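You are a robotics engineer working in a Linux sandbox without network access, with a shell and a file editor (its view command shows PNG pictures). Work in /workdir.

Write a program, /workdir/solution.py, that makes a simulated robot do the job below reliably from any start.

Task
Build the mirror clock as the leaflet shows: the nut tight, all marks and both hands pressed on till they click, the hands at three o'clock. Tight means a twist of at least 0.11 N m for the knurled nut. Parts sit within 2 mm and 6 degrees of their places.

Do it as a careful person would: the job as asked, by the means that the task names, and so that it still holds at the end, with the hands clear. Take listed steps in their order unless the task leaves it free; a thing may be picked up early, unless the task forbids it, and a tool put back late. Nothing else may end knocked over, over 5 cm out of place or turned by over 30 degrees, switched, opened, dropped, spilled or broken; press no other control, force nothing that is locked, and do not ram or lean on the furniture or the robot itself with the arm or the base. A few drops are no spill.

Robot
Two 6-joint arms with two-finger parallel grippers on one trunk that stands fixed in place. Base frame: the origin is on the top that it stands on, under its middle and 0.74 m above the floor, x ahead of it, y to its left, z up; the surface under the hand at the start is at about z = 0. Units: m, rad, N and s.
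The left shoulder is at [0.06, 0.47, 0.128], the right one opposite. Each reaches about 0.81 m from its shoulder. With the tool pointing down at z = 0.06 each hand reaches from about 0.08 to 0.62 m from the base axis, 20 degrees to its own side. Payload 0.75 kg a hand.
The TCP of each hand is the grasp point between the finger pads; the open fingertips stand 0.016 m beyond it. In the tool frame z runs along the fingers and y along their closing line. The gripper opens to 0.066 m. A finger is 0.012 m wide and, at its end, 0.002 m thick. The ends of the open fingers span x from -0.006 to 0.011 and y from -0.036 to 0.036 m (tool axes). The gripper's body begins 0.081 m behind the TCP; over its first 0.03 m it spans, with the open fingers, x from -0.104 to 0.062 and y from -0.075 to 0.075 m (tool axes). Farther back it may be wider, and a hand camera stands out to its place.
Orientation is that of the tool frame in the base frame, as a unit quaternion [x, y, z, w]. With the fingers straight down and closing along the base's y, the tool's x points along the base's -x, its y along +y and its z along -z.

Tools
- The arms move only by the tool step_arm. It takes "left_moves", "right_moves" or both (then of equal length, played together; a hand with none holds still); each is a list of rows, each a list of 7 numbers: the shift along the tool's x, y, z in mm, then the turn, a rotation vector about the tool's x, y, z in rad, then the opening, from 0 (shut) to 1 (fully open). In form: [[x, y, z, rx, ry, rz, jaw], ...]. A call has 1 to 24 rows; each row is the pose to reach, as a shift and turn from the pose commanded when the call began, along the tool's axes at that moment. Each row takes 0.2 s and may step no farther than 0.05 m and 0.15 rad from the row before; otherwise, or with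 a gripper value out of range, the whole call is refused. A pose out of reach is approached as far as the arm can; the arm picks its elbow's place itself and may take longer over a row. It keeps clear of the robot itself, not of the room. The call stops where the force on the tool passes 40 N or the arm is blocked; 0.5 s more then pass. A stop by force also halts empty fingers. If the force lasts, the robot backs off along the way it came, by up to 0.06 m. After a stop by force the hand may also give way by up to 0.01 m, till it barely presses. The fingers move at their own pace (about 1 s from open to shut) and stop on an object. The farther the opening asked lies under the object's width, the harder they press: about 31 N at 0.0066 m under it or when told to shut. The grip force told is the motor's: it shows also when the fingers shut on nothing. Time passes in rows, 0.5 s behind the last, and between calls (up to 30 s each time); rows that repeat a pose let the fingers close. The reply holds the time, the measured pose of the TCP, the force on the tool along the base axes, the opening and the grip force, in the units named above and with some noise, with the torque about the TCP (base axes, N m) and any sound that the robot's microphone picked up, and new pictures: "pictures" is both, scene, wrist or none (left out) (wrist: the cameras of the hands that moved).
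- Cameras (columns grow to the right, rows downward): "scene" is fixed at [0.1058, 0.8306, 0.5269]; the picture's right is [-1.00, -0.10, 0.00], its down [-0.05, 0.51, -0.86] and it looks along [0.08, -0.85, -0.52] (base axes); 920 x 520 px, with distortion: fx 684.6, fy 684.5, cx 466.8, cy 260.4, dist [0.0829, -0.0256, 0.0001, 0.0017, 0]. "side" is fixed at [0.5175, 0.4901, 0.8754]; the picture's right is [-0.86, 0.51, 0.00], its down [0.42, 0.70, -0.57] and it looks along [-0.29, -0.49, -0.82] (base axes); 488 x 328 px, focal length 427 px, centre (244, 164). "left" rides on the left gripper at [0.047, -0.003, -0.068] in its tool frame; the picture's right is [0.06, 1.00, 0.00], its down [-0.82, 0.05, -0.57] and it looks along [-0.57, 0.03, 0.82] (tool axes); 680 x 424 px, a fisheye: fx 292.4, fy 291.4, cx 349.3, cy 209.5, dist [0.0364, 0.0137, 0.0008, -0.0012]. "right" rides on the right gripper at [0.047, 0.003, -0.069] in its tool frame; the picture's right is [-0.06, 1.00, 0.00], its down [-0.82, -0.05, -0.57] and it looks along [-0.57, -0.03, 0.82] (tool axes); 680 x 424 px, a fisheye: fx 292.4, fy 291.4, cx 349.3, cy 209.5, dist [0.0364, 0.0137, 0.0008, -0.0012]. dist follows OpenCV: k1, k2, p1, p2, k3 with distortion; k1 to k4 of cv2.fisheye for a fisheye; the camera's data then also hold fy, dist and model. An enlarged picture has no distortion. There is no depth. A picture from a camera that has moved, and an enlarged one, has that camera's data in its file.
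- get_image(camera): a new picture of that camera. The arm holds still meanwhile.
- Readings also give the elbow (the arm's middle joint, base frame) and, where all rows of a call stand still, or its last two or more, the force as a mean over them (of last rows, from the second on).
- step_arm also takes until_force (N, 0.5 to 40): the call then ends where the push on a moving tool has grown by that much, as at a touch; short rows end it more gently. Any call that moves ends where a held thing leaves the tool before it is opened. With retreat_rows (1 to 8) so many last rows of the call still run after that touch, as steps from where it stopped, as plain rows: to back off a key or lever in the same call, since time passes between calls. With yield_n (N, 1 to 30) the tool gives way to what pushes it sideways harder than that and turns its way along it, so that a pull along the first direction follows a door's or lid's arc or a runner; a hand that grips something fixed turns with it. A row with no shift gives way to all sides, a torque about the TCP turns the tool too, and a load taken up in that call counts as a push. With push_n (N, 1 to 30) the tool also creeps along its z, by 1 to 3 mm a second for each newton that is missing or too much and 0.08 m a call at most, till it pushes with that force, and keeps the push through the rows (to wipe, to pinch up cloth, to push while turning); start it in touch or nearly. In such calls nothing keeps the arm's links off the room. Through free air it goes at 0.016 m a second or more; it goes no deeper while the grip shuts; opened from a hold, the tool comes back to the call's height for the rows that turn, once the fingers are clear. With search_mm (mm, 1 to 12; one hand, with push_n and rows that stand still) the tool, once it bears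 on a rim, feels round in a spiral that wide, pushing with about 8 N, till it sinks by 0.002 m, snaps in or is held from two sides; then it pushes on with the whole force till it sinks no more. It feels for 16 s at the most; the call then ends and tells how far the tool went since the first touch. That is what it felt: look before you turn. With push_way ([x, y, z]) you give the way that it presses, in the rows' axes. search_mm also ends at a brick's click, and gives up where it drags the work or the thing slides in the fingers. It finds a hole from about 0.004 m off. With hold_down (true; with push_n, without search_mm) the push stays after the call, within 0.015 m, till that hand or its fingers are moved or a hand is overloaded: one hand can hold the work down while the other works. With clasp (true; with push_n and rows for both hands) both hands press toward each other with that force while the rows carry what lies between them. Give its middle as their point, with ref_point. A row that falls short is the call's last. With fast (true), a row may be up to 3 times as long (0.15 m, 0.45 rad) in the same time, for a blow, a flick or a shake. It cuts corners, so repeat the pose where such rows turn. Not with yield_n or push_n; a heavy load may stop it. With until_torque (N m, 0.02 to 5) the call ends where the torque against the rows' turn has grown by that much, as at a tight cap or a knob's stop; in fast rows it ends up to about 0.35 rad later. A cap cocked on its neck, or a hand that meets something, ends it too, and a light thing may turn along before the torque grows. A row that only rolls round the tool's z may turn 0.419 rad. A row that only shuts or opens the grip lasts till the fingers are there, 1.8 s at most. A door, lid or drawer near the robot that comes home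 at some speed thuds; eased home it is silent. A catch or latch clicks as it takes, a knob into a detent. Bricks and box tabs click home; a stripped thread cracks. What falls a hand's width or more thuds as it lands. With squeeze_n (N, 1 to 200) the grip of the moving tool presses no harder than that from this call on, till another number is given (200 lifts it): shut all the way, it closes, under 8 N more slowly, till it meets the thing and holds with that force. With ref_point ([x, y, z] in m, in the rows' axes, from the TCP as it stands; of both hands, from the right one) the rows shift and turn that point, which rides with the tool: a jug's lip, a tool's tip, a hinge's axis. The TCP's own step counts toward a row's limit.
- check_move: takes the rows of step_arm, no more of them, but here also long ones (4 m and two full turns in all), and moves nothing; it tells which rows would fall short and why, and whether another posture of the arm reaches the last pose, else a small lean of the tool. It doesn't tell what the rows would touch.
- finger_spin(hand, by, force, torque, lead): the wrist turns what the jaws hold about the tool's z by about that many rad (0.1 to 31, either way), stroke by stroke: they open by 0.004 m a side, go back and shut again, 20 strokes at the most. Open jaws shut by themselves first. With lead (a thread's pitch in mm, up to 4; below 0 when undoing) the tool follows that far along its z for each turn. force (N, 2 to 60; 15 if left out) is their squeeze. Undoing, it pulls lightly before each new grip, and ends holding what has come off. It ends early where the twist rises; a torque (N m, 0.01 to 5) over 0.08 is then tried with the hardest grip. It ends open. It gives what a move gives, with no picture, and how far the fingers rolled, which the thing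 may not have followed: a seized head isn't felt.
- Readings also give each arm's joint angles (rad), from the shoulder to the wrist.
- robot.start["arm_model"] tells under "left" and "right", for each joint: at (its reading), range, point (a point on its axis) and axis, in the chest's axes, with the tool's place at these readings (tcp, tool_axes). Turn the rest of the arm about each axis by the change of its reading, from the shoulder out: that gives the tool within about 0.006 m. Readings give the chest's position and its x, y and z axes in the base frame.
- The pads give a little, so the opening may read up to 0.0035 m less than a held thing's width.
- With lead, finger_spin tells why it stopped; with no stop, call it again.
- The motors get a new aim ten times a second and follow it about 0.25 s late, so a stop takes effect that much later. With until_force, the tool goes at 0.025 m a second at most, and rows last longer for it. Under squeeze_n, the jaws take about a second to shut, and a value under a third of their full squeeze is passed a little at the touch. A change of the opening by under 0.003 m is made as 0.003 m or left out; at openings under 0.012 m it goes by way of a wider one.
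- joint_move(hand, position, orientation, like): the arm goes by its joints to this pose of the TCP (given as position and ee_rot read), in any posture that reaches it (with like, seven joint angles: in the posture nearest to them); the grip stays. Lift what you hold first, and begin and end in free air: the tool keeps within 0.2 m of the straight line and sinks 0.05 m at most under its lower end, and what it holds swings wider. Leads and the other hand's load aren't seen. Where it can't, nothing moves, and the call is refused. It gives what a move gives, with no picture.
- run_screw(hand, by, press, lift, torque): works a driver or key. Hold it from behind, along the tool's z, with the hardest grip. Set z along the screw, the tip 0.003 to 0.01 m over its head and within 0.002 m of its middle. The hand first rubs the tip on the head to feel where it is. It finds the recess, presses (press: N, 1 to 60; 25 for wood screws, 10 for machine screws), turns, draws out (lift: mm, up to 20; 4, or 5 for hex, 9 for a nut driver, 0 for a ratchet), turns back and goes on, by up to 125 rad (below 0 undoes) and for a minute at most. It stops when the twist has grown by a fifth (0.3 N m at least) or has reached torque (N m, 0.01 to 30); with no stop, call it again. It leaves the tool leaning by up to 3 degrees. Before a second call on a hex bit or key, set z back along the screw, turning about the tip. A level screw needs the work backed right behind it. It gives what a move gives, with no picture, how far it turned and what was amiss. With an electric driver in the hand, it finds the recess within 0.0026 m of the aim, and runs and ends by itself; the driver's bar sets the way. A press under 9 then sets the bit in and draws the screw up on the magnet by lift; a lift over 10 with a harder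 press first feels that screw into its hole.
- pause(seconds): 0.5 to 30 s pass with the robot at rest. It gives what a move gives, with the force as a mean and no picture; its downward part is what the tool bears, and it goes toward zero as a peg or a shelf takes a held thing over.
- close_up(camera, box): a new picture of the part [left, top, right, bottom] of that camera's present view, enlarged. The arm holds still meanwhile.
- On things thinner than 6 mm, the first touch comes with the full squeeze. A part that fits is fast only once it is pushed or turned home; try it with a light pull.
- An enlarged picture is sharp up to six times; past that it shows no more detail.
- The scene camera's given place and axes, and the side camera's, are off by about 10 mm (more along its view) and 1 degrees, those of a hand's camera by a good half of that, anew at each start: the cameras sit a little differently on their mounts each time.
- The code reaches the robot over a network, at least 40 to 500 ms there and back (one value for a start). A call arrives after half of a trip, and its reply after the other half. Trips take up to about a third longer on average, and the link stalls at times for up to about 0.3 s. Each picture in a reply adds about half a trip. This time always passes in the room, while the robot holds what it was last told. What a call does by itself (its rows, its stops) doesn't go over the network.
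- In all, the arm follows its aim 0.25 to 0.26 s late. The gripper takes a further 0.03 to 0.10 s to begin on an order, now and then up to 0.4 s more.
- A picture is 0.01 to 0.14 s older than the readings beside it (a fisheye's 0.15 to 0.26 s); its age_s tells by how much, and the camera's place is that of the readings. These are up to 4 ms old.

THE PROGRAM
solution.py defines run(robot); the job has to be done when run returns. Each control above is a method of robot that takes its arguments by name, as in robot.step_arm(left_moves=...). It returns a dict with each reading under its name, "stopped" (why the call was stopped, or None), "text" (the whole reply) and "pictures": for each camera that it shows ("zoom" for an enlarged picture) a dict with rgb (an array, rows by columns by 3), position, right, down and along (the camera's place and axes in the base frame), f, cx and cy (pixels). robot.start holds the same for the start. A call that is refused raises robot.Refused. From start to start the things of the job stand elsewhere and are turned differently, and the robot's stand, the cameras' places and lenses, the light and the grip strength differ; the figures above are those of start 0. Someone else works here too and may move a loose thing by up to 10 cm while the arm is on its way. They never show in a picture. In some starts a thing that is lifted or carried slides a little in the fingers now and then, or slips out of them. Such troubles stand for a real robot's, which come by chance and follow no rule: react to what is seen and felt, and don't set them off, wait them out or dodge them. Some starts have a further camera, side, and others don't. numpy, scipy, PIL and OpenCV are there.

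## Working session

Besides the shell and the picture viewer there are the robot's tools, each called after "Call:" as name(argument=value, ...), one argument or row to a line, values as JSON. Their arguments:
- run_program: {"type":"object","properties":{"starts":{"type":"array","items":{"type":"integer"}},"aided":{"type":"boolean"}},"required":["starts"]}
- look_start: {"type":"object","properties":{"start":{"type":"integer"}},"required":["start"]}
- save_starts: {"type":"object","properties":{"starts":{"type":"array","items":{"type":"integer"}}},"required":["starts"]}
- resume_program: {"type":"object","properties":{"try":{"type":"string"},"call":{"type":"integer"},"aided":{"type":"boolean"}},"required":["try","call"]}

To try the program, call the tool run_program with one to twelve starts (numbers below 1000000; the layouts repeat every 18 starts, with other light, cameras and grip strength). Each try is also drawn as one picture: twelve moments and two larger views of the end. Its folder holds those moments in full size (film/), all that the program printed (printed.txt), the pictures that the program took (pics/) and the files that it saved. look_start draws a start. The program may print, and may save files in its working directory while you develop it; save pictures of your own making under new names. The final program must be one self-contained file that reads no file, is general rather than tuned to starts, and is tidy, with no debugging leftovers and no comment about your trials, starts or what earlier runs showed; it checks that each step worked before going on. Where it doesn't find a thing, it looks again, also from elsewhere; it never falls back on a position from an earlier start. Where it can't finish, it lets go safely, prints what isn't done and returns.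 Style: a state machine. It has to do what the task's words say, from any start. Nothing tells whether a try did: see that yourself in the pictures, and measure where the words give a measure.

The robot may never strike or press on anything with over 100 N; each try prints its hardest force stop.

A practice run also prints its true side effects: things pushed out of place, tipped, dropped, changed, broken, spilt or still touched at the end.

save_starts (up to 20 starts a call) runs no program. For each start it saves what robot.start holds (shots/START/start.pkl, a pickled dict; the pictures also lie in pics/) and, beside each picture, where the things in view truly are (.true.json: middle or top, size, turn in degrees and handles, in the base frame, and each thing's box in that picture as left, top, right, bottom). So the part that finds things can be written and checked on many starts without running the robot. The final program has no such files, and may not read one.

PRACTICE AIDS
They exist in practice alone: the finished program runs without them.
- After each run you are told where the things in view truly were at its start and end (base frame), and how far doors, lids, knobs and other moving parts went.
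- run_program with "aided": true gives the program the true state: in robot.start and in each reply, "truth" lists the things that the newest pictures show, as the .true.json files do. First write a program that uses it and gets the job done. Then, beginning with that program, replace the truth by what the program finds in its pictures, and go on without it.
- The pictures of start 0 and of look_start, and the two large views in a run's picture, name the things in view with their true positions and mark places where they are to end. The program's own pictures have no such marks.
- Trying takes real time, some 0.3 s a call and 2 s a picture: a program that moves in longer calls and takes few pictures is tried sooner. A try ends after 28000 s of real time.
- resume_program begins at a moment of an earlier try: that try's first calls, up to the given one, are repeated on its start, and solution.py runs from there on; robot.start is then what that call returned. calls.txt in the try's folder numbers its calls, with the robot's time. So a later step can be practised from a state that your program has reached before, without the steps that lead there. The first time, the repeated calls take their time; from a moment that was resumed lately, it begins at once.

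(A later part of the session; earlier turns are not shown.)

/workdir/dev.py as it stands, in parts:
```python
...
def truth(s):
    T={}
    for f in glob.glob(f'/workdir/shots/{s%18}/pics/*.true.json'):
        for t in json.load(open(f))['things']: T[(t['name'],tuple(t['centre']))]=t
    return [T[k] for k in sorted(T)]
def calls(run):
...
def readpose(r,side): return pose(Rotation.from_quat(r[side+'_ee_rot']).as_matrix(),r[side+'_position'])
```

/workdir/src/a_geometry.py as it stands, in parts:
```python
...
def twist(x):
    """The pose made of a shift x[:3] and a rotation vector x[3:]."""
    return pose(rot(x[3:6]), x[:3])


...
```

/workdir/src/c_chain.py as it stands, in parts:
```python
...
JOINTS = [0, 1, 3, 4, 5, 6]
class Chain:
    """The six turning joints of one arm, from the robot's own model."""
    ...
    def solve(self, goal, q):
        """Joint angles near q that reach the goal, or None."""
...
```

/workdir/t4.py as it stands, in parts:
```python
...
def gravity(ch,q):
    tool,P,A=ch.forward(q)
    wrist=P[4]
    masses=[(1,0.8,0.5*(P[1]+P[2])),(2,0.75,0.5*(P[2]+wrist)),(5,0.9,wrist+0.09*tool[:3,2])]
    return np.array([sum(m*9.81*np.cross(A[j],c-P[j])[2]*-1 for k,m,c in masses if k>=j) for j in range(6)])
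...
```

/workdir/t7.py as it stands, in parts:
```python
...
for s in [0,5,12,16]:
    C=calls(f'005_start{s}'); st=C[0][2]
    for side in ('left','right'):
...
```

```bash
cd /workdir && cat src/a_geometry.py src/b_dial.py src/c_chain.py
```

```text
import numpy as np
import cv2
from scipy.spatial.transform import Rotation

# ---------------------------------------------------------------- geometry

UP = np.array([0.0, 0.0, 1.0])
DOWN = np.diag([-1.0, 1.0, -1.0])
SMALL = np.repeat([0.001, 0.01], 3)  # a twist's natural units


def rot(vector):
    return cv2.Rodrigues(np.asarray(vector, float).reshape(3, 1))[0]


def rotvec(matrix):
    return Rotation.from_matrix(matrix).as_rotvec()


def rot_x(a):
    return rot([a, 0, 0])


def rot_y(a):
    return rot([0, a, 0])


def rot_z(a):
    return rot([0, 0, a])


def norm(v):
    return float(np.linalg.norm(v))


def unit(v):
    v = np.asarray(v, float)
    return v / np.maximum(np.linalg.norm(v, axis=-1, keepdims=True), 1e-12)


def wrap(angle, period=2 * np.pi):
    return (angle + period / 2) % period - period / 2


def pose(R=np.eye(3), p=(0, 0, 0)):
    T = np.eye(4)
    T[:3, :3], T[:3, 3] = R, p
    return T


def inv(T):
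    return pose(T[:3, :3].T, -T[:3, :3].T @ T[:3, 3])


def apply(T, points):
    return np.asarray(points, float) @ T[:3, :3].T + T[:3, 3]


def twist(x):
    """The pose made of a shift x[:3] and a rotation vector x[3:]."""
    return pose(rot(x[3:6]), x[:3])


def untwist(T):
    return np.r_[T[:3, 3], rotvec(T[:3, :3])]


def turn_between(a, b):
    """The least rotation that takes direction a to direction b."""
    a, b = unit(a), unit(b)
    axis = np.cross(a, b)
    if norm(axis) < 1e-9:
        return np.eye(3) if a @ b > 0 else rot(np.pi * unit(np.cross(a, [0.6, 0.8, 0.01])))
    return rot(unit(axis) * np.arctan2(norm(axis), a @ b))


def tilt_of(T):
    return float(np.arccos(np.clip(T[2, 2], -1, 1)))


def yaw_of(T):
    R = turn_between(T[:3, 2], UP) @ T[:3, :3]
    return float(np.arctan2(R[1, 0], R[0, 0]))


def ring(radius, z, count, phase=0.0):
    a = phase + np.arange(count) * 2 * np.pi / count
    return np.c_[radius * np.cos(a), radius * np.sin(a), np.full(count, z)]


def fit(misses, leash, x, rounds=4):
    """Robust least squares. Misses count less as they grow past 1; the leash counts in full.

    Both are functions of x, whose entries should be of the order of 1. Gives x, the misses and x's covariance.
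    """
    x = np.array(x, float)
    steps = 1e-4 * np.eye(len(x))
    for _ in range(rounds):
        r, s = misses(x), leash(x)
        J = np.array([misses(x + d) - r for d in steps]).T / 1e-4
        K = np.array([leash(x + d) - s for d in steps]).T / 1e-4
        step = np.zeros(len(x))
        for k in range(4):
            left = r + J @ step
            width = max(1.0, 1.5 * float(np.median(np.abs(left)))) if len(r) else 1.0
            w = 1 / (width ** 2 + left ** 2)
            H = J.T @ (w[:, None] * J) + K.T @ K + 1e-9 * np.eye(len(x))
            step = -np.linalg.solve(H, J.T @ (w * r) + K.T @ s)
        x += step
        if np.abs(step).max() < 2e-3:
            break
    return x, misses(x), np.linalg.inv(H)


def sample(image, pixels):
    """The image's values between pixels."""
    u = np.clip(pixels[..., 0], 0, image.shape[1] - 1.001)
    v = np.clip(pixels[..., 1], 0, image.shape[0] - 1.001)
    x, y = u.astype(int), v.astype(int)
    a, b = u - x, v - y
    if image.ndim == 3:
        a, b = a[..., None], b[..., None]
    return ((image[y, x] * (1 - a) + image[y, x + 1] * a) * (1 - b)
            + (image[y + 1, x] * (1 - a) + image[y + 1, x + 1] * a) * b)


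class Picture:
    """A picture with its lens. `read` is the camera's pose as the robot reads it."""

    def __init__(self, data):
        self.rgb = np.ascontiguousarray(data['rgb'])
        self.height, self.width = self.rgb.shape[:2]
        self.f = np.array([data['f'], data.get('fy', data['f'])], float)
        self.c = np.array([data['cx'], data['cy']], float) + PIXEL_SHIFT
        self.fisheye = data.get('model') == 'fisheye'
        self.dist = np.asarray(data.get('dist', np.zeros(5)), float)
        u, _, vt = np.linalg.svd(np.c_[data['right'], data['down'], data['along']])
        self.read = pose(u @ vt, data['position'])

    def project(self, points):
        """Pixels of points given in the camera's frame."""
        p = np.asarray(points, float)
        k = self.dist
        if self.fisheye:
            r = np.maximum(np.hypot(p[..., 0], p[..., 1]), 1e-12)
            t = np.minimum(np.arctan2(r, p[..., 2]), 1.7)
            s = t * t
            xy = p[..., :2] * (t * (1 + s * (k[0] + s * (k[1] + s * (k[2] + s * k[3])))) / r)[..., None]
        else:
            xy = p[..., :2] / np.maximum(p[..., 2:], 1e-4)
            if k.any():
                x, y = xy[..., 0], xy[..., 1]
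                s = np.minimum(x * x + y * y, 1.5)
                g = 1 + s * (k[0] + s * (k[1] + s * k[4]))
                xy = np.stack([x * g + 2 * k[2] * x * y + k[3] * (s + 2 * x * x),
                               y * g + 2 * k[3] * x * y + k[2] * (s + 2 * y * y)], -1)
        return xy * self.f + self.c

    def rays(self, pixels):
        """Unit rays, in the camera's frame, through pixels."""
        xy = (np.asarray(pixels, float).reshape(-1, 2) - self.c) / self.f
        k = self.dist
        if self.fisheye:
            d = np.maximum(np.hypot(xy[:, 0], xy[:, 1]), 1e-12)
            t = d.copy()
            for _ in range(8):
                s = t * t
                t = d / (1 + s * (k[0] + s * (k[1] + s * (k[2] + s * k[3]))))
            return np.c_[xy * (np.sin(t) / d)[:, None], np.cos(t)]
        if k.any():
            xy = cv2.undistortPoints(xy[:, None], np.eye(3), k)[:, 0]
        return unit(np.c_[xy, np.ones(len(xy))])

    def inside(self, pixels, margin=0.0):
        u, v = pixels[..., 0], pixels[..., 1]
        ok = (u >= margin) & (v >= margin) & (u <= self.width - 1 - margin) & (v <= self.height - 1 - margin)
        if self.fisheye:
            ok &= np.hypot(u - self.c[0], v - self.c[1]) < 1.16 * self.f[0] - margin
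        return ok

    def on_plane(self, camera, pixels, z):
        """Where the rays through pixels meet the level z, for a camera at that pose."""
        d = self.rays(pixels) @ camera[:3, :3].T
        return camera[:3, 3] + d * ((z - camera[2, 3]) / np.minimum(d[:, 2], -1e-3))[:, None]


PIXEL_SHIFT = 0.0


# ---------------------------------------------------------------- the dial
# Dial frame: origin in the middle of its face, x toward 12 o'clock, z up.

DIAL_RADIUS = 0.120
DIAL_Z = 0.036
SOCKET_RING = 0.097
DOTS = np.r_[ring(0.0362, 0, 36), ring(0.1142, 0, 90, np.radians(2))]
LEAVES = ([(np.radians(15 + 30 * k), 0.0846, 0.1106, 0.0038, 1.0) for k in range(12)]
          + [(np.radians(30 * k), 0.0443, 0.0784, 0.0060, 0.3) for k in range(12) if k % 3])
LOTUS_AT = 0.049
FACE_STEP = 0.0004
FACE_SIZE = 681


def socket_pose(hour):
    return pose(rot_z(-hour * np.pi / 6)) @ pose(p=[SOCKET_RING, 0, 0])


def face_pixels(points):
    return np.asarray(points)[..., :2] / FACE_STEP + (FACE_SIZE - 1) / 2


def face_points(pixels):
    xy = (np.asarray(pixels, float) - (FACE_SIZE - 1) / 2) * FACE_STEP
    return np.concatenate([xy, np.zeros(xy.shape[:-1] + (1,))], -1)


def draw_leaves():
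    """Small pictures of the printed leaves, each with its middle on the face."""
    patches = []
    for angle, inner, outer, width, _ in LEAVES:
        t = np.linspace(0, 1, 17)
        half = width * np.interp(t, [0, 0.04, 0.4, 0.5, 0.6, 0.96, 1], [0, 0.2, 0.95, 1, 0.95, 0.2, 0])
        along = inner + t * (outer - inner)
        outline = np.r_[np.c_[along, half, 0 * t], np.c_[along, -half, 0 * t][::-1]] @ rot_z(angle).T
        pixels = face_pixels(outline)
        low, high = np.floor(pixels.min(0)).astype(int) - 5, np.ceil(pixels.max(0)).astype(int) + 6
        patch = np.zeros((high - low)[::-1], np.uint8)
        cv2.fillPoly(patch, [np.round((pixels - low) * 16).astype(np.int32)], 255, cv2.LINE_AA, 4)
        patches.append((cv2.GaussianBlur(patch.astype(np.float32), (0, 0), 1.5), low))
    return patches


LEAF_PATCHES = draw_leaves()
FACE_GRID = face_points(np.stack(np.meshgrid(np.arange(0, FACE_SIZE, 8), np.arange(0, FACE_SIZE, 8)), -1))


def blueness(rgb):
    c = rgb.astype(np.float32)
    return (c[..., 2] - c[..., 0]) / (c[..., 2] + c[..., 0] + 12)


def flatten_face(picture, dial):
    """The face as seen from straight above, for a dial at that pose in the camera's frame."""
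    coarse = picture.project(apply(dial, FACE_GRID)).astype(np.float32)
    steps = np.arange(FACE_SIZE, dtype=np.float32) / 8
    maps = cv2.remap(coarse, *np.meshgrid(steps, steps), cv2.INTER_LINEAR, borderMode=cv2.BORDER_REPLICATE)
    return cv2.remap(picture.rgb, maps, None, cv2.INTER_LINEAR), maps


def best_match(image, patch, corner, reach):
    """Where the patch fits best, as a shift from `corner`, and how well."""
    low = np.maximum(np.asarray(corner) - reach, 0)
    high = np.minimum(np.asarray(corner) + patch.shape[::-1] + reach, FACE_SIZE)
    score = cv2.matchTemplate(image[low[1]:high[1], low[0]:high[0]], patch, cv2.TM_CCOEFF_NORMED)
    y, x = np.unravel_index(np.argmax(score), score.shape)
    if not (0 < x < score.shape[1] - 1 and 0 < y < score.shape[0] - 1):
        return np.zeros(2), 0.0
    fine = [0.5 * (a - c) / min(a - 2 * score[y, x] + c, -1e-6)
            for a, c in ((score[y, x - 1], score[y, x + 1]), (score[y - 1, x], score[y + 1, x]))]
    return low + [x, y] + np.array(fine) - corner, float(score[y, x])


def match_leaves(picture, dial, reach):
    face, _ = flatten_face(picture, dial)
    blue = np.log(face[..., 2].astype(np.float32) + 12)
    tint = cv2.blur(blueness(face), (9, 9))
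    model, seen = [], []
    for patch, corner in LEAF_PATCHES:
        shift, score = best_match(blue, patch, corner, int(reach / FACE_STEP))
        middle = corner + (np.array(patch.shape[::-1]) - 1) / 2
        x, y = np.round(middle + shift).astype(int)
        if score > 0.62 and tint[y, x] > 0.03:
            model.append(middle)
            seen.append(middle + shift)
    if not model:
        return np.zeros((0, 3)), np.zeros((0, 2))
    return face_points(model), picture.project(apply(dial, face_points(seen)))


def match_dots(picture, dial, reach):
    face, maps = flatten_face(picture, dial)
    red = cv2.GaussianBlur(face[..., 0].astype(np.float32), (0, 0), 0.7)
    tint = blueness(face)
    x, y = np.meshgrid(np.arange(-5, 6), np.arange(-5, 6))
    patch = np.exp(-(x * x + y * y) / (2 * 2.5 ** 2)).astype(np.float32)
    rim = np.hypot(x, y) > 4.5
    here = picture.project(apply(dial, DOTS))
    size = [np.linalg.norm(picture.project(apply(dial, DOTS + d)) - here, axis=1)
            for d in (0.001 * unit(DOTS), 0.001 * unit(np.cross(DOTS, UP)))]
    model, seen = [], []
    for k in np.nonzero(picture.inside(here, 4) & (np.minimum(*size) > 0.75))[0]:
        corner = np.round(face_pixels(DOTS[k])).astype(int) - 5
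        shift, score = best_match(red, patch, corner, int(reach / FACE_STEP) + 1)
        u, v = np.round(corner + shift).astype(int)
        if score > 0.72 and np.median(tint[v:v + 11, u:u + 11][rim]) > 0.04:
            model.append(DOTS[k])
            seen.append(sample(maps, (corner + 5 + shift)[None])[0])
    return np.array(model).reshape(-1, 3), np.array(seen).reshape(-1, 2)


def solve_pose(picture, start, prior, model, seen, noise):
    """The pose that puts the model's points on the pixels seen, held lightly to `prior`."""
    x, miss, spread = fit(lambda x: (picture.project(apply(start @ twist(x * SMALL), model)) - seen).ravel() / noise,
                          lambda x: untwist(inv(prior) @ start @ twist(x * SMALL)) / np.repeat([0.02, 0.1], 3),
                          np.zeros(6))
    return start @ twist(x * SMALL), noise * np.linalg.norm(miss.reshape(-1, 2), axis=1), spread * np.outer(SMALL, SMALL)


def fit_dial(picture, guess):
    """The dial's pose in the camera's frame and its covariance, or None."""
    scale = picture.f[0] / 300
    for reaches in ((0.004,), (0.014, 0.005)):
        dial = guess
        for reach in reaches:
            model, seen = match_leaves(picture, dial, reach)
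            if len(model) >= 2:
                dial = solve_pose(picture, dial, guess, model, seen, 1.0 * scale)[0]
        leaves = model, seen
        for reach in (0.0028, 0.0016, 0.001):
            model, seen = match_dots(picture, dial, reach)
            if len(model) < 10:
                break
            dial, miss, spread = solve_pose(picture, dial, guess, model, seen, 0.25 * np.sqrt(scale))
        else:
            good = miss < 0.5 * np.sqrt(scale)
            off = np.linalg.norm(picture.project(apply(dial, leaves[0])) - leaves[1], axis=1)
            if good.sum() >= 12 and good.mean() > 0.75 and (off < 2.5 * scale).sum() >= 2:
                return dial, spread, int(good.sum()), float(np.median(miss))
    return None


def spot_dial(picture, camera):
    """A rough pose of the dial in the base frame, from its blue face and its pink flower."""
    step = 0.002
    xs, ys = np.arange(0.0, 0.62, step), np.arange(-0.4, 0.4, step)
    grid = np.stack(np.broadcast_arrays(xs[None, :], ys[:, None], DIAL_Z), -1)
    pixels = picture.project(apply(inv(camera), grid))
    top = cv2.remap(picture.rgb, pixels.astype(np.float32), None, cv2.INTER_LINEAR)
    known = picture.inside(pixels, 2) & (top.max(-1) > 20)
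    blue = (blueness(top) > 0.2) & known
    light = known & ~blue & (top[..., 0] > 80)
    x, y = np.meshgrid(*[np.arange(-70, 71) * step] * 2)
    disc = (np.hypot(x, y) < DIAL_RADIUS).astype(np.float32)
    border = (np.hypot(x, y) < DIAL_RADIUS + 0.02) - disc
    vote = blue.astype(np.float32) - 0.7 * light
    score = cv2.filter2D(vote, -1, disc - 1.5 * border, borderType=cv2.BORDER_CONSTANT) / disc.sum()
    j, i = np.unravel_index(np.argmax(score), score.shape)
    if score[j, i] < 0.25:
        return None
    middle = np.array([xs[i], ys[j], DIAL_Z])
    c = top.astype(np.float32)
    pink = np.minimum(c[..., 0] - c[..., 1], 2 * (c[..., 2] - c[..., 1]) + 10) / (c[..., 0] + 20)
    pink = pink * known * (np.abs(np.linalg.norm(grid - middle, axis=-1) - LOTUS_AT) < 0.022)
    pink = cv2.GaussianBlur(np.maximum(pink - 0.1, 0).astype(np.float32), (0, 0), 4)
    if pink.max() < 0.02:
        return None
    way = grid[np.unravel_index(np.argmax(pink), pink.shape)] - middle
    return pose(rot_z(np.arctan2(way[1], way[0])), middle)


# ---------------------------------------------------------------- arm kinematics

JOINTS = [0, 1, 3, 4, 5, 6]


class Chain:
    """The six turning joints of one arm, from the robot's own model."""

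    def __init__(self, start, side):
        model = start['arm_model'][side]
        chest = pose(np.array(start['chest axes']).T, start['chest position'])
        self.at = np.array(model['at'])[JOINTS]
        self.range = np.array(model['range'])[JOINTS]
        self.points = apply(chest, np.array(model['point'])[JOINTS])
        self.axes = unit(np.array(model['axis'])[JOINTS] @ chest[:3, :3].T)
        u, _, vt = np.linalg.svd(np.array(model['tool_axes']).T)
        self.tool = chest @ pose(u @ vt, model['tcp'])
        self.shoulder = self.points[1]

    def forward(self, q):
        """The tool's pose, and a point and the axis of every joint."""
        R, p = np.eye(3), np.zeros(3)
        points, axes = np.zeros((6, 3)), np.zeros((6, 3))
        for k in range(6):
            points[k], axes[k] = R @ self.points[k] + p, R @ self.axes[k]
            R = rot(axes[k] * (q[k] - self.at[k])) @ R
            p = points[k] - R @ self.points[k]
        return pose(R, p) @ self.tool, points, axes

    def jacobian(self, q):
        tool, points, axes = self.forward(q)
        return tool, np.r_[np.cross(axes, tool[:3, 3] - points).T, axes.T]

    def solve(self, goal, q):
        """Joint angles near q that reach the goal, or None."""
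        q = np.array(q, float)
        for _ in range(60):
            tool, J = self.jacobian(q)
            miss = np.r_[goal[:3, 3] - tool[:3, 3], rotvec(goal[:3, :3] @ tool[:3, :3].T)]
            if np.abs(miss).max() < 1e-6:
                return q
            step = np.linalg.solve(J.T @ J + 1e-6 * np.eye(6), J.T @ miss)
            q += step * min(1.0, 0.4 / np.abs(step).max())
        return None
```

```bash
cd /workdir && cat dev.py devrobot.py exp_arm.py bx.sh e1.py t6.py
```

```text
import sys,glob,json,pickle,os
import numpy as np, cv2
from scipy.optimize import least_squares
from scipy.spatial import cKDTree
np.set_printoptions(precision=4,suppress=True,linewidth=170)
for _f in sorted(glob.glob('/workdir/src/[a-y]_*.py')): exec(compile(open(_f).read(),_f,'exec'))
from mont import mont
def loadpic(f):
    f=f[:-4] if f.endswith('.png') else f
    d=json.load(open(f+'.json')); d['rgb']=cv2.imread(f+'.png')[:,:,::-1]
    return Picture(d)
def rectify(pic,cam,z,cx,cy,half=0.125,res=0.00025):
    n=int(2*half/res); g=(np.arange(n)-(n-1)/2)*res
    P=np.stack(np.broadcast_arrays(cx-g[:,None],cy-g[None,:],z),-1)
    uv=pic.project(apply(inv(cam),P)).astype(np.float32)
    return cv2.remap(pic.rgb,uv[...,0],uv[...,1],cv2.INTER_CUBIC)
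def truth(s):
    T={}
    for f in glob.glob(f'/workdir/shots/{s%18}/pics/*.true.json'):
        for t in json.load(open(f))['things']: T[(t['name'],tuple(t['centre']))]=t
    return [T[k] for k in sorted(T)]
def calls(run):
    out=[]; f=open(f'/workdir/runs/{run}/calls.pkl','rb')
    pics=sorted(x for x in glob.glob(f'/workdir/runs/{run}/pics/*.png') if not os.path.basename(x).startswith('000_'))
    pics.sort(key=lambda x:int(os.path.basename(x).split('_')[0]))
    k=0
    while True:
        try: c=pickle.load(f)
        except EOFError: break
        if c[0]!='start':
            for n in c[2]['pictures']:
                if k<len(pics): c[2]['pictures'][n]['file']=pics[k]
                k+=1
        out.append(c)
    return out
def picof(r):
    d=dict(list(r['pictures'].values())[0]); d['rgb']=cv2.imread(d['file'])[:,:,::-1]; return Picture(d)
def readpose(r,side): return pose(Rotation.from_quat(r[side+'_ee_rot']).as_matrix(),r[side+'_position'])

# ---- development wrapper (not part of the final program)
import pickle as _pk, time as _tm, traceback as _tb
_LOG=open('log.txt','w',buffering=1)
def say(*a):
    print(*[np.round(x,4) if isinstance(x,(np.ndarray,float)) else x for x in a],file=_LOG)
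class Recorder:
    def __init__(s,robot):
        s._r=robot; s.start=robot.start; s.Refused=robot.Refused; s._f=open('calls.pkl','wb'); s.n=0; s.npic=0
        _pk.dump(('start',{},s._strip(robot.start)),s._f)
    def _strip(s,r):
        r=dict(r); r['pictures']={k:{a:b for a,b in v.items() if a!='rgb'} for k,v in r.get('pictures',{}).items()}
        return r
    def __getattr__(s,name):
        def call(**kw):
            s.n+=1
            r=getattr(s._r,name)(**kw)
            s.npic+=len(r.get('pictures',{}))
            _pk.dump((name,kw,s._strip(r)),s._f); s._f.flush()
            return r
        return call

class XArm:
    def __init__(s,robot,side):
        s.r=robot; s.n=side; s.ch=Chain(robot.start,side); s.take(robot.start); s.cmd=s.read.copy(); s.jaw=1.
    def take(s,r):
        s.read=pose(Rotation.from_quat(r[s.n+'_ee_rot']).as_matrix(),r[s.n+'_position']); s.q=np.array(r[s.n+'_joint angles'])[JOINTS]; s.last=r
    def rows(s,poses):
        return [[*map(float,untwist(inv(s.cmd)@T)*[1000,1000,1000,1,1,1]),float(s.jaw)] for T in poses]
    def play(s,poses,**kw):
        r=s.r.step_arm(**{s.n+'_moves':s.rows(poses)},**kw); s.cmd=poses[-1]; s.take(r)
        extra=[l for l in r['text'].split('\n') if not l.startswith(('left_','right_','chest','time_s')) and 'joints allow' not in l]
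        say(s.r.n,s.n,'t',r['time_s'],'cmd',s.cmd[:3,3],'err',np.round((s.read[:3,3]-s.cmd[:3,3])*1000,1),'F',r[s.n+'_ft_force'],'w',r[s.n+'_width'],r[s.n+'_gripper_force'],r['stopped'],extra)
        return r
    def move(s,T,jaw=None,step=0.04,hold=0,**kw):
        if jaw is not None: s.jaw=jaw
        x=untwist(inv(s.cmd)@T)
        n=int(max(1,np.ceil(norm(x[:3])/step),np.ceil(norm(x[3:])/0.14)))
        P=[s.cmd@twist(x*k/n) for k in range(1,n+1)]+[T]*hold
        while len(P)>24: s.play(P[:24]); P=P[24:]
        return s.play(P,**kw)
    def jm(s,T):
        r=s.r.joint_move(hand=s.n,position=T[:3,3].tolist(),orientation=Rotation.from_matrix(T[:3,:3]).as_quat().tolist()); s.cmd=T; s.take(r)
        say(s.r.n,s.n,'JM t',r['time_s'],'cmd',s.cmd[:3,3],'err',np.round((s.read[:3,3]-s.cmd[:3,3])*1000,1),r['stopped'])
        return r
#!/bin/bash
# experiment build: library + dev wrapper + given files
cd /workdir; cat src/[a-y]_*.py devrobot.py "$@" > solution.py; python3 -m py_compile solution.py
def run(robot):
    robot=Recorder(robot)
    A={s:XArm(robot,s) for s in ('left','right')}
    for s in A:
        p=Picture(robot.start['pictures'][s]); D=spot_dial(p,p.read)
        if D is not None: dial=D[:3,3]
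    rng=np.random.default_rng(int(dial[0]*1e4))
    for s,sg in (('left',1),('right',-1)):
        A[s].move(pose(rot_z(-sg*0.9)@DOWN,[0.25,sg*0.28,0.22]))
    for s,sg in (('left',1),('right',-1)):
        a=A[s]; n=0
        while n<26:
            p=dial+[rng.uniform(-0.17,0.1),sg*rng.uniform(-0.03,0.3),rng.uniform(0.07,0.2)]
            if p[0]<0.13: continue
            d=dial-p
            rad=p-a.ch.shoulder
            if np.hypot(*rad[:2])<0.2 or np.hypot(*rad[:2])>0.56: continue
            yaw=np.arctan2(rad[1],rad[0])+rng.uniform(-1.5,1.5)
            R=rot([*rng.normal(0,0.2,2),0])@rot_z(yaw)@DOWN
            T=pose(R,p)
            l=apply(inv(T),dial)-[0.047,0,-0.068]
            ang=np.arctan2(-l[0],l[2])
            if not(0.05<ang<0.8 and abs(l[1])<0.45*norm(l)): continue
            c=robot.check_move(**{s+'_moves':a.rows([T])})
            if 'short' in c['text']: say(c['text']); continue
            a.move(T,hold=2,pictures='wrist'); n+=1
            if n%6==0:
                a.move(pose(rot_z(0.02))@pose(p=[0.006,0,0.004])@T); a.move(T,hold=2,pictures='wrist')
                a.move(pose(rot_z(-0.02))@pose(p=[-0.006,0,-0.004])@T); a.move(T,hold=2,pictures='wrist')
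        a.move(pose(rot_z(-sg*0.9)@DOWN,[0.25,sg*0.28,0.22]))
        a.jm(pose(rot_z(-sg*0.9)@DOWN,[0.25,sg*0.28,0.23]))
        a.jm(pose(rot_z(-sg*0.9)@DOWN,[0.25,sg*0.28,0.23]))
        a.jm(pose(rot_z(-sg*0.5)@DOWN,[0.25,sg*0.33,0.2]))
from dev import *
def edges(m,w):
    xb,xc,gap,dxf,t,dxo,dyo=m; zt=0.016; P=[];N=[];K=[]
    for s in(-1,1):
        y=s*(w/2+gap)
        for k,(a,b,n,ins) in enumerate([([xb-0.001,y,zt],[xc+0.001,y,zt],6,[0,s,0]),([xc+dxf*0.003,y,zt-0.003],[xc+dxf*0.03,y,zt-0.03],12,[0,s,0]),([xb+dxo*0.004,y+s*(t+dyo*0.004),zt-0.004],[xb+dxo*0.022,y+s*(t+dyo*0.022),zt-0.022],12,[-1,0,0])]):
            a,b=np.array(a),np.array(b)
            for u in np.linspace(0,1,n): P.append(a+(b-a)*u); N.append([*unit(b-a),*ins]); K.append(k)
    return np.array(P),np.array(N),np.array(K)
def normals(p,Ti,P,N):
    uv=p.project(apply(Ti,P)); t=unit(p.project(apply(Ti,P+N[:,:3]*1e-4))-uv); n=t[:,::-1]*[1,-1]
    i=p.project(apply(Ti,P+N[:,3:]*1e-3))-uv
    return uv,n*-np.sign((n*i).sum(1))[:,None]
m=np.array([0.005,-0.005,0,-0.05,0.002,0.05,0.4])
V=[]
for s in range(18):
    st=pickle.load(open(f'shots/{s}/start.pkl','rb'))
    for side in ('left','right'):
        p=Picture(st['pictures'][side]); V.append([p,inv(readpose(st,side))@p.read,st[side+'_width'],len(V)])
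for side in (0,1):
    M=np.mean([untwist(v[1]) for v in V[side::2]],0); print('M0',M*1000)
    for v in V[side::2]: v[1]=twist(M)
for f,w in[('073',0.046),('075',0.026),('076',0.0131)]: V.append([loadpic(f'runs/003_start0/pics/{f}_left'),V[0][1],w,0])
X=np.zeros((36,6))
G=[cv2.GaussianBlur(np.log(v[0].rgb.max(2).astype(np.float32)+10),(0,0),0.8) for v in V]
def Ti(v,x): return inv(pose(p=x[:3])@v[1]@pose(rot(x[3:])))
for i,v in enumerate(V[:36]):
    P,N,K=edges(m,v[2]); uv,n=normals(v[0],Ti(v,X[i]),P,N); best=(-1e9,)
    g=np.arange(-0.014,0.0141,0.001); D=np.stack(np.meshgrid(g,g,g[::2]),-1).reshape(-1,3)
    U=v[0].project(apply(inv(v[1]),P[None]-D[:,None]))
    sc=np.clip(sample(G[i],U+3*n)-sample(G[i],U-3*n),-1,0.7).mean(1); X[i,:3]=D[sc.argmax()]
for it in range(6):
    obs=[]
    for i,v in enumerate(V):
        P,N,K=edges(m,v[2]); uv,n=normals(v[0],Ti(v,X[v[3]]),P,N); s=np.arange(-6,6.01,0.25)
        pr=np.exp(sample(G[i],uv[:,None]+s[None,:,None]*n[:,None])*0.7); gr=np.gradient(pr,axis=1); k=gr.argmax(1)
        obs.append((uv+s[k][:,None]*n,n,np.log(pr[:,-1]/pr[:,0])>0.3))
    def res(z):
        mm=z[:7]*[.001,.001,.001,.1,.001,.1,.1]; XX=z[7:].reshape(36,6)*0.001; out=[]
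        E={w:edges(mm,w)[0] for w in set(v[2] for v in V)}
        for v,(o,n,ok) in zip(V,obs): out.append(((v[0].project(apply(Ti(v,XX[v[3]]),E[v[2]]))-o)*n).sum(1)[ok]/0.4)
        return np.concatenate(out)
    z,r,_=fit(res,lambda z:np.r_[(z[7:].reshape(36,6)/([4]*3+[6]*3)).ravel(),z[:7]/100],np.r_[m/[.001,.001,.001,.1,.001,.1,.1],X.ravel()*1000],2)
    m=z[:7]*[.001,.001,.001,.1,.001,.1,.1]; X=z[7:].reshape(36,6)*0.001
    print(m*1000,np.median(np.abs(r))*0.4)
print((X*1000).round(1)[[0,1,10,11,24,25,32,33]],X.std(0)*1000,X.mean(0)*1000)
pickle.dump(X,open('my/mounts.pkl','wb'))
ims=[]
for v in V[:9]+V[36:]:
    im=cv2.resize(v[0].rgb[130:280,180:540,::-1],None,fx=2,fy=2,interpolation=cv2.INTER_CUBIC)
    for u in v[0].project(apply(Ti(v,X[v[3]]),edges(m,v[2])[0])): cv2.circle(im,tuple(np.round((u-[180,130])*2+0.5).astype(int)),1,(0,0,255),-1)
    ims.append(im)
mont(ims[6:],'my/m.jpg',3,660)
```

```bash
cd /workdir && cat t4.py t8.py mont.py; cat runs/005_start0/log.txt | head -12; python3 -c "
from dev import *
for t in truth(0): print(t)
" | cut -c1-260
```

```text
from dev import *
data=pickle.load(open('my/kin.pkl','rb'))
def gravity(ch,q):
    tool,P,A=ch.forward(q)
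    wrist=P[4]
    masses=[(1,0.8,0.5*(P[1]+P[2])),(2,0.75,0.5*(P[2]+wrist)),(5,0.9,wrist+0.09*tool[:3,2])]
    return np.array([sum(m*9.81*np.cross(A[j],c-P[j])[2]*-1 for k,m,c in masses if k>=j) for j in range(6)])
def prep(st,side,V):
    ch=Chain(st,side)
    p=Picture(st['pictures'][side]|{'rgb':np.zeros((2,2,3),np.uint8)}); M=inv(ch.forward(ch.at)[0])@p.read
    for v in V:
        v['g']=gravity(ch,v['q']); v['fk']=ch.forward(v['q'])
    return ch
def predict(v,dq,mount,base=None,links=None):
    _,P,A=v['fk']; T=np.eye(4)
    if base is not None: T=pose(p=P[0])@twist(base)@pose(p=-P[0])
    for j in range(6):
        R=rot(A[j]*dq[j]); T=T@pose(R,P[j]-R@P[j])
        if links is not None and j==1: T=T@pose(p=links[0]*unit(P[2]-P[1]))
        if links is not None and j==2: T=T@pose(p=links[1]*unit(P[4]-P[2]))
    return T@v['read']@twist(mount)
if __name__=='__main__':
  for terms in [('off','mount'),('off','mount','sag'),('off','mount','sag','back'),('off','mount','sag','back','gain'),('off','mount','sag','back','base','links'),('off','mount','sag','back','gain','base','links','sin')]:
    print(terms)
    for s in [0,5,12,16]:
      for side in ('left','right'):
        st,V=data[s,side]; ch=prep(st,side,V)
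        spec=dict(off=[0.05]*6,mount=[.005]*3+[.01]*3,sag=[0.01]*6,back=[0.01]*6,gain=[0.03]*6,base=[.003]*3+[.01]*3,links=[.002]*2,sin=[0.02]*6)
        sl={};k=0
        for t in terms: sl[t]=slice(k,k+len(spec[t])); k+=len(spec[t])
        sig=np.concatenate([spec[t] for t in terms])
        D0=np.mean([(v['read']@v['dial'])[:3,3] for v in V],0); qm=np.mean([v['q'] for v in V],0)
        def res(x):
            P={t:x[sl[t]]*sig[sl[t]] for t in terms}; D=pose(rot_z(x[k+2]*0.01),[D0[0]+x[k]*0.01,D0[1]+x[k+1]*0.01,0.036+x[k+3]*0.002]); out=[]
            for v in V:
                dq=P['off']+P.get('sag',0)*v['g']+P.get('back',0)*np.clip(v['dq']/0.01,-1,1)+P.get('gain',0)*(v['q']-qm)+P.get('sin',0)*(v['q']-qm)**2
                out.append(untwist(inv(D)@predict(v,dq,P['mount'],P.get('base'),P.get('links'))@v['dial']))
            return np.array(out),P,D
        f=lambda x:np.r_[(res(x)[0]/([0.0005]*3+[0.002]*3)).ravel(),x[:k],x[k+2:]]
        x=least_squares(f,np.zeros(k+4),loss='soft_l1',max_nfev=12).x
        r,P,D=res(x)
        print(' ',s,side[0],'rms',(r.std(0)*1000).round(2),'D',(D[:3,3]*1000).round(1),*[f"{t}{(P[t]*1000).round(1 if t in('sag','back') else 0)}" for t in terms if t==terms[-1] or len(terms)==4])
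from dev import *
from t4 import gravity,prep,predict
data=pickle.load(open('my/kin.pkl','rb')); X=pickle.load(open('my/mounts.pkl','rb'))
M0={'left':twist(np.array([46.8556,-2.8612,-68.039,-490.1016,-461.8932,1459.2476])/1000),'right':twist(np.array([46.9414,2.6718,-68.3295,-469.3075,-497.8004,1574.6999])/1000)}
S=('left','right')
for sagp,backp in ((1e-6,1e-6),(0.003,1e-6),(0.003,0.002)):
  for s in [0,5,12,16]:
    for side in S: prep(data[s,side][0],side,data[s,side][1])
    D0=np.mean([(v['read']@v['dial'])[:3,3] for side in S for v in data[s,side][1]],0)
    sig=np.r_[[0.02]*3,[0.05]*3,[0.001]*3,[0.005]*3,[sagp]*6,[backp]*6]
    def unpack(x,i):
        p=x[5+24*i:29+24*i]*sig; xm=X[2*s+i]
        return p[:6],untwist(inv(M0[S[i]])@pose(p=xm[:3]+p[6:9])@M0[S[i]]@pose(rot(xm[3:]+p[9:12]))),p[12:18],p[18:24]
    def res(x):
        D=pose(rot_z(x[2]*0.01),[D0[0]+x[0]*0.01,D0[1]+x[1]*0.01,0.036+x[3]*0.003]); out=[]
        for i,side in enumerate(S):
            off,m,sag,back=unpack(x,i)
            for v in data[s,side][1]:
                d=v['dial'].copy(); d[:3,3]*=1+0.01*x[4]
                out.append(untwist(inv(D)@predict(v,off+sag*v['g']+back*np.clip(v['dq']/0.01,-1,1),m)@d))
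        return (np.array(out)/([0.0005]*3+[0.002]*3)).ravel()
    x,r,cov=fit(res,lambda x:x[3:],np.zeros(53),4)
    r=r.reshape(-1,6)*([0.5]*3+[2]*3)
    print(s,'med',(np.median(np.abs(r),0)*1.48).round(2),'D',(D0[:2]+x[:2]*0.01)*1000,'yaw',round(x[2]*10,1),'z',round(36+3*x[3],1),'scale%',x[4].round(2),np.sqrt(cov[4,4]).round(2))
    for i in (0,1): print('    ',(x[5+24*i:29+24*i]*sig*1000).round(1)[:12+6*(sagp>1e-5)+6*(backp>1e-5)])
import sys,cv2,numpy as np
def mont(files,out,cols=3,w=680):
    ims=[]
    for f in files:
        im=cv2.imread(f) if isinstance(f,str) else f.copy()
        im=cv2.resize(im,(w,int(round(w*im.shape[0]/im.shape[1]))),interpolation=cv2.INTER_AREA)
        if isinstance(f,str): cv2.putText(im,f.split('/')[-1][:-4],(3,16),0,0.55,(0,0,255),2)
        ims.append(im)
    rows=[]
    for i in range(0,len(ims),cols):
        r=ims[i:i+cols]; h=max(x.shape[0] for x in r)
        r=[np.pad(x,((0,h-x.shape[0]),(0,0),(0,0))) for x in r]
        while len(r)<cols: r.append(np.zeros_like(r[0]))
        rows.append(np.hstack(r))
    cv2.imwrite(out,np.vstack(rows))
if __name__=='__main__':
    mont(sys.argv[4:],sys.argv[1],int(sys.argv[2]),int(sys.argv[3]))
1 left t 2.2 cmd [0.25 0.28 0.22] err [ 1.8 -2.2  2.3] F [4.5, -6.6, 3.5] w 0.066 0.0 None []
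2 right t 4.2 cmd [ 0.25 -0.28  0.22] err [-1.2  2.7 -0.4] F [4.3, 7.3, 4.0] w 0.066 0.2 None []
4 left t 6.5 cmd [0.2477 0.1089 0.1849] err [-1.6  1.7  1.8] F [-4.1, 10.9, -4.1] w 0.066 0.1 None []
6 left t 8.8 cmd [0.2889 0.2786 0.1621] err [ 1.1 -3.  -0.7] F [6.7, -5.4, 1.6] w 0.066 0.1 None []
8 left t 11.1 cmd [0.2566 0.0887 0.2139] err [2.3 4.2 0.7] F [-3.9, 12.4, -4.5] w 0.066 0.0 None []
10 left t 14.1 cmd [0.3255 0.204  0.1952] err [ 2.5 -1.  -1.9] F [7.4, -6.9, 2.3] w 0.066 0.1 None []
12 left t 16.4 cmd [0.1647 0.1296 0.2094] err [1.5 4.  0.3] F [0.4, 8.7, -4.5] w 0.066 0.1 None []
14 left t 18.6 cmd [0.3109 0.0768 0.1279] err [1.4 1.5 2.6] F [-6.7, 10.1, -2.0] w 0.066 0.1 None []
15 left t 19.6 cmd [0.3153 0.0831 0.1319] err [ 0.5 -1.2 -1.4] F [2.8, -6.6, 1.6] w 0.066 0.0 None []
16 left t 20.8 cmd [0.3109 0.0768 0.1279] err [2.5 0.5 2.9] F [0.6, 1.5, 2.6] w 0.066 0.1 None []
17 left t 21.8 cmd [0.3063 0.0707 0.1239] err [1.2 1.6 3.6] F [-3.1, 5.5, 0.0] w 0.066 0.0 None []
18 left t 23.0 cmd [0.3109 0.0768 0.1279] err [-1.2 -2.4 -0.6] F [3.0, -4.7, 1.1] w 0.066 0.1 None []
{'name': 'centre rosette', 'centre': [0.378, 0.243, 0.013], 'size': [0.052, 0.055, 0.01], 'yaw': -49.0, 'tilt': 0, 'foot_top_z': [0.008, 0.018], 'box': [378, 105, 424, 150]}
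{'name': 'green round mark', 'centre': [0.117, 0.213, 0.008], 'size': [0.022, 0.022, 0.016], 'yaw': 60.0, 'tilt': 0, 'foot_top_z': [0.0, 0.016], 'box': [385, -114, 413, -88]}
{'name': 'green round mark', 'centre': [0.157, -0.161, 0.011], 'size': [0.022, 0.022, 0.016], 'yaw': -91.0, 'tilt': 90, 'foot_top_z': [-0.002, 0.024], 'box': [56, -54, 95, -15]}
{'name': 'green round mark', 'centre': [0.27, 0.22, 0.016], 'size': [0.022, 0.022, 0.016], 'yaw': 46.0, 'tilt': 0, 'foot_top_z': [0.008, 0.024], 'box': [381, 25, 405, 46]}
{'name': 'green round mark', 'centre': [0.287, -0.365, 0.011], 'size': [0.022, 0.022, 0.016], 'yaw': -179.0, 'tilt': 90, 'foot_top_z': [-0.002, 0.024], 'box': [7, 80, 14, 94]}
{'name': 'hour hand', 'centre': [0.372, 0.149, 0.013], 'size': [0.064, 0.017, 0.01], 'yaw': 147.0, 'tilt': 0, 'foot_top_z': [0.008, 0.018], 'box': [305, 96, 339, 142]}
{'name': 'knurled nut', 'centre': [0.374, -0.329, 0.013], 'size': [0.025, 0.025, 0.009], 'yaw': 102.0, 'tilt': 0, 'foot_top_z': [0.008, 0.017], 'box': [24, 125, 41, 147]}
{'name': 'minute hand', 'centre': [0.399, -0.248, 0.015], 'size': [0.017, 0.088, 0.013], 'yaw': 155.0, 'tilt': 0, 'foot_top_z': [0.008, 0.021], 'box': [46, 129, 93, 166]}
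{'name': 'red diamond mark', 'centre': [0.115, 0.106, 0.008], 'size': [0.028, 0.028, 0.016], 'yaw': -130.0, 'tilt': 0, 'foot_top_z': [0.0, 0.016], 'box': [276, -123, 307, -97]}
{'name': 'red diamond mark', 'centre': [0.158, 0.359, 0.008], 'size': [0.028, 0.028, 0.016], 'yaw': -61.0, 'tilt': 0, 'foot_top_z': [0.0, 0.016], 'box': [500, -52, 538, -18]}
{'name': 'red diamond mark', 'centre': [0.215, -0.24, 0.016], 'size': [0.028, 0.028, 0.016], 'yaw': 12.0, 'tilt': 0, 'foot_top_z': [0.008, 0.024], 'box': [21, 4, 55, 45]}
{'name': 'red diamond mark', 'centre': [0.32, -0.182, 0.016], 'size': [0.028, 0.028, 0.016], 'yaw': -39.0, 'tilt': 0, 'foot_top_z': [0.008, 0.024], 'box': [68, 81, 94, 105]}
{'name': 'yellow round mark', 'centre': [0.165, -0.278, 0.012], 'size': [0.022, 0.022, 0.016], 'yaw': -74.0, 'tilt': 29, 'foot_top_z': [-0.002, 0.025]}
{'name': 'yellow round mark', 'centre': [0.218, 0.183, 0.016], 'size': [0.022, 0.022, 0.016], 'yaw': 1.0, 'tilt': 0, 'foot_top_z': [0.008, 0.024], 'box': [351, -27, 374, -5]}
{'name': 'yellow round mark', 'centre': [0.259, -0.241, 0.016], 'size': [0.022, 0.022, 0.016], 'yaw': -152.0, 'tilt': 0, 'foot_top_z': [0.008, 0.024], 'box': [30, 41, 56, 71]}
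{'name': 'yellow round mark', 'centre': [0.272, 0.162, 0.016], 'size': [0.022, 0.022, 0.016], 'yaw': 29.0, 'tilt': 0, 'foot_top_z': [0.008, 0.024], 'box': [328, 22, 349, 44]}
```

View /workdir/start0/pics/000_side.png

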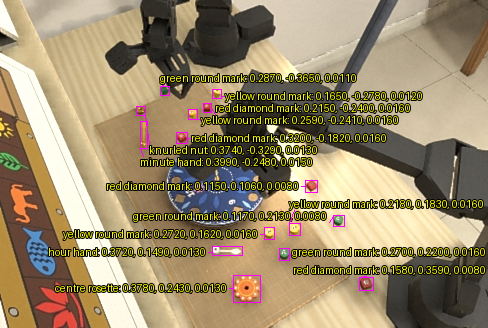

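View /workdir/start0/pics/000_left.png

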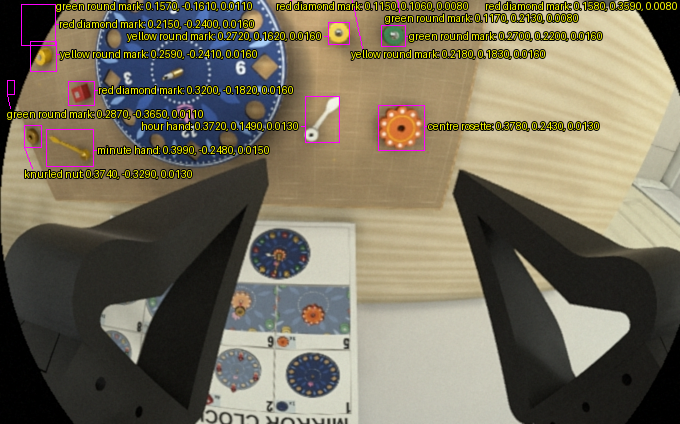

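```bash
cd /workdir && cat > t9.py <<'EOF'
from dev import *
from t4 import gravity
import matplotlib; matplotlib.use('Agg'); import matplotlib.pyplot as plt
fig,ax=plt.subplots(4,6,figsize=(19,11))
for ci,s in enumerate([0,5,12,16]):
  C=calls(f'005_start{s}'); st=C[0][2]
  for side in ('left','right'):
    ch=Chain(st,side); cmd=readpose(st,side); qp=ch.solve(cmd,ch.at); R=[]
    for n,kw,r in C[1:]:
        if n=='step_arm' and side+'_moves' in kw:
            rows=np.array(kw[side+'_moves']); P=[cmd@twist(x[:6]*[.001,.001,.001,1,1,1]) for x in rows]; prev=cmd; cmd=P[-1]
            q=ch.solve(readpose(r,side),np.array(r[side+'_joint angles'])[JOINTS]); qc=ch.solve(cmd,q)
            k=max(i for i,p in enumerate([prev]+P) if not np.allclose(p,cmd))
            qb=ch.solve(([prev]+P)[k],q)
            R.append([q-qc,qc-qb,gravity(ch,q),q-qp]); qp=q
    R=np.array(R)
    for j in range(6):
        big=np.abs(R[:,1,j])>0.01
        ax[ci,j].scatter(R[big,2,j] if j else R[big,1,j],R[big,0,j]*1000,c=np.where(R[big,1,j]>0,'r','b'),marker='o' if side=='left' else 'x',s=14); ax[ci,j].grid(True)
plt.tight_layout(); plt.savefig('my/p.png',dpi=80)
EOF
python3 t9.py
```

```text
Traceback (most recent call last):
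  File "/workdir/t9.py", line 3, in <module>
    import matplotlib; matplotlib.use('Agg'); import matplotlib.pyplot as plt
    ^^^^^^^^^^^^^^^^^
ModuleNotFoundError: No module named 'matplotlib'
```

```bash
cd /workdir && cat > t9.py <<'EOF'
from dev import *
from t4 import gravity
ALL=[]
for ci,s in enumerate([0,5,12,16]):
  C=calls(f'005_start{s}'); st=C[0][2]
  for side in ('left','right'):
    ch=Chain(st,side); cmd=readpose(st,side); qp=ch.solve(cmd,ch.at); R=[]
    for n,kw,r in C[1:]:
        if n=='step_arm' and side+'_moves' in kw:
            rows=np.array(kw[side+'_moves']); P=[cmd@twist(x[:6]*[.001,.001,.001,1,1,1]) for x in rows]; prev=cmd; cmd=P[-1]
            q=ch.solve(readpose(r,side),np.array(r[side+'_joint angles'])[JOINTS]); qc=ch.solve(cmd,q)
            k=max(i for i,p in enumerate([prev]+P) if not np.allclose(p,cmd))
            qb=ch.solve(([prev]+P)[k],q)
            R.append([q-qc,qc-qb,gravity(ch,q),q-qp]); qp=q
    R=np.array(R); ALL.append(R)
    out=[]
    for j in range(6):
        big=np.abs(R[:,1,j])>0.012; g=R[big,2,j]; sg=np.sign(R[big,1,j]); e=R[big,0,j]*1000
        A=np.c_[np.ones(len(g)),-sg]
        if j in(1,2): A=np.c_[A,g-g.mean()]
        c=np.linalg.lstsq(A,e,rcond=None)[0]; out.append(f"j{j} {c.round(1)} sd{np.std(e-A@c):.1f}"+(f" g{g.mean():.1f}" if j in(1,2) else ''))
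    print(s,side[0],' | '.join(out))
R=np.concatenate(ALL)
im=np.full((600,1500,3),255,np.uint8)
for j in range(6):
    x0=(j%3)*500; y0=(j//3)*300
    X=R[:,2,j] if j in(1,2,3,4) else R[:,1,j]; X=(X-X.min())/(np.ptp(X)+1e-9)
    for e in range(-30,31,10): cv2.line(im,(x0+10,y0+150-e*4),(x0+490,y0+150-e*4),(200,200,200) if e else (0,0,0))
    for x,e,d in zip(X,R[:,0,j]*1000,R[:,1,j]):
        if abs(d)>0.012: cv2.circle(im,(int(x0+10+480*x),int(y0+150-4*e)),2,(0,0,255) if d>0 else (255,0,0),-1)
    cv2.putText(im,f'j{j} g {R[:,2,j].min():.1f}..{R[:,2,j].max():.1f}',(x0+20,y0+20),0,0.5,(0,0,0))
cv2.imwrite('my/p.png',im)
EOF
python3 t9.py
```

```text
0 l j0 [-0.3  2.4] sd3.8 | j1 [1.  8.7 1.4] sd4.0 g5.8 | j2 [  0.1   5.3 -18.1] sd6.8 g3.7 | j3 [-0.2 -0. ] sd3.2 | j4 [1.2 3.2] sd5.4 | j5 [-1.9  5. ] sd5.0
0 r j0 [1.1 4.2] sd3.6 | j1 [ 7.4 11.9  5.8] sd4.5 g6.8 | j2 [-3.7  6.5 92. ] sd10.1 g3.7 | j3 [-3.7  1.3] sd4.1 | j4 [1.9 1.3] sd8.2 | j5 [1.4 6.4] sd4.4
5 l j0 [0.7 4.1] sd2.6 | j1 [2.8 7.  2.3] sd6.1 g5.6 | j2 [-2.6  5.3 61. ] sd13.1 g3.7 | j3 [-5.   1.3] sd4.1 | j4 [-0.2  0.8] sd9.5 | j5 [1.3 2.8] sd3.4
5 r j0 [1.3 3.5] sd2.3 | j1 [ 0.5 12.8  3.7] sd3.3 g7.0 | j2 [ 3.3  7.5 19.2] sd5.4 g3.7 | j3 [-2.6  1.1] sd4.7 | j4 [-0.8  1.8] sd4.4 | j5 [0.  4.5] sd3.0
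12 l j0 [2.  4.4] sd3.0 | j1 [-0.8  8.  -0.4] sd8.2 g5.6 | j2 [  5.1   8.7 -40.6] sd12.8 g3.7 | j3 [-8.   2.7] sd3.5 | j4 [-3.5  3.3] sd7.7 | j5 [4.8 6.5] sd5.0
12 r j0 [0.9 4.5] sd3.3 | j1 [ 5.2 11.   4. ] sd3.7 g6.6 | j2 [-1.6  4.8  9.7] sd7.6 g3.6 | j3 [-2.5  1.6] sd4.2 | j4 [2.1 1.4] sd5.1 | j5 [3. 7.] sd3.6
16 l j0 [0.6 3.8] sd3.8 | j1 [2.  6.  2.1] sd6.7 g5.3 | j2 [ 0.1  8.1 38.2] sd8.7 g3.7 | j3 [-3.2  1. ] sd4.8 | j4 [-0.1 -0.1] sd6.1 | j5 [-0.   5.6] sd5.4
16 r j0 [1.5 1.2] sd3.4 | j1 [ 1.7 10.2  3.4] sd4.7 g6.1 | j2 [ 2.1  8.1 34.3] sd7.5 g3.7 | j3 [-4.8 -0.2] sd5.2 | j4 [-0.8  2.7] sd4.8 | j5 [2.1 6.2] sd4.7
```

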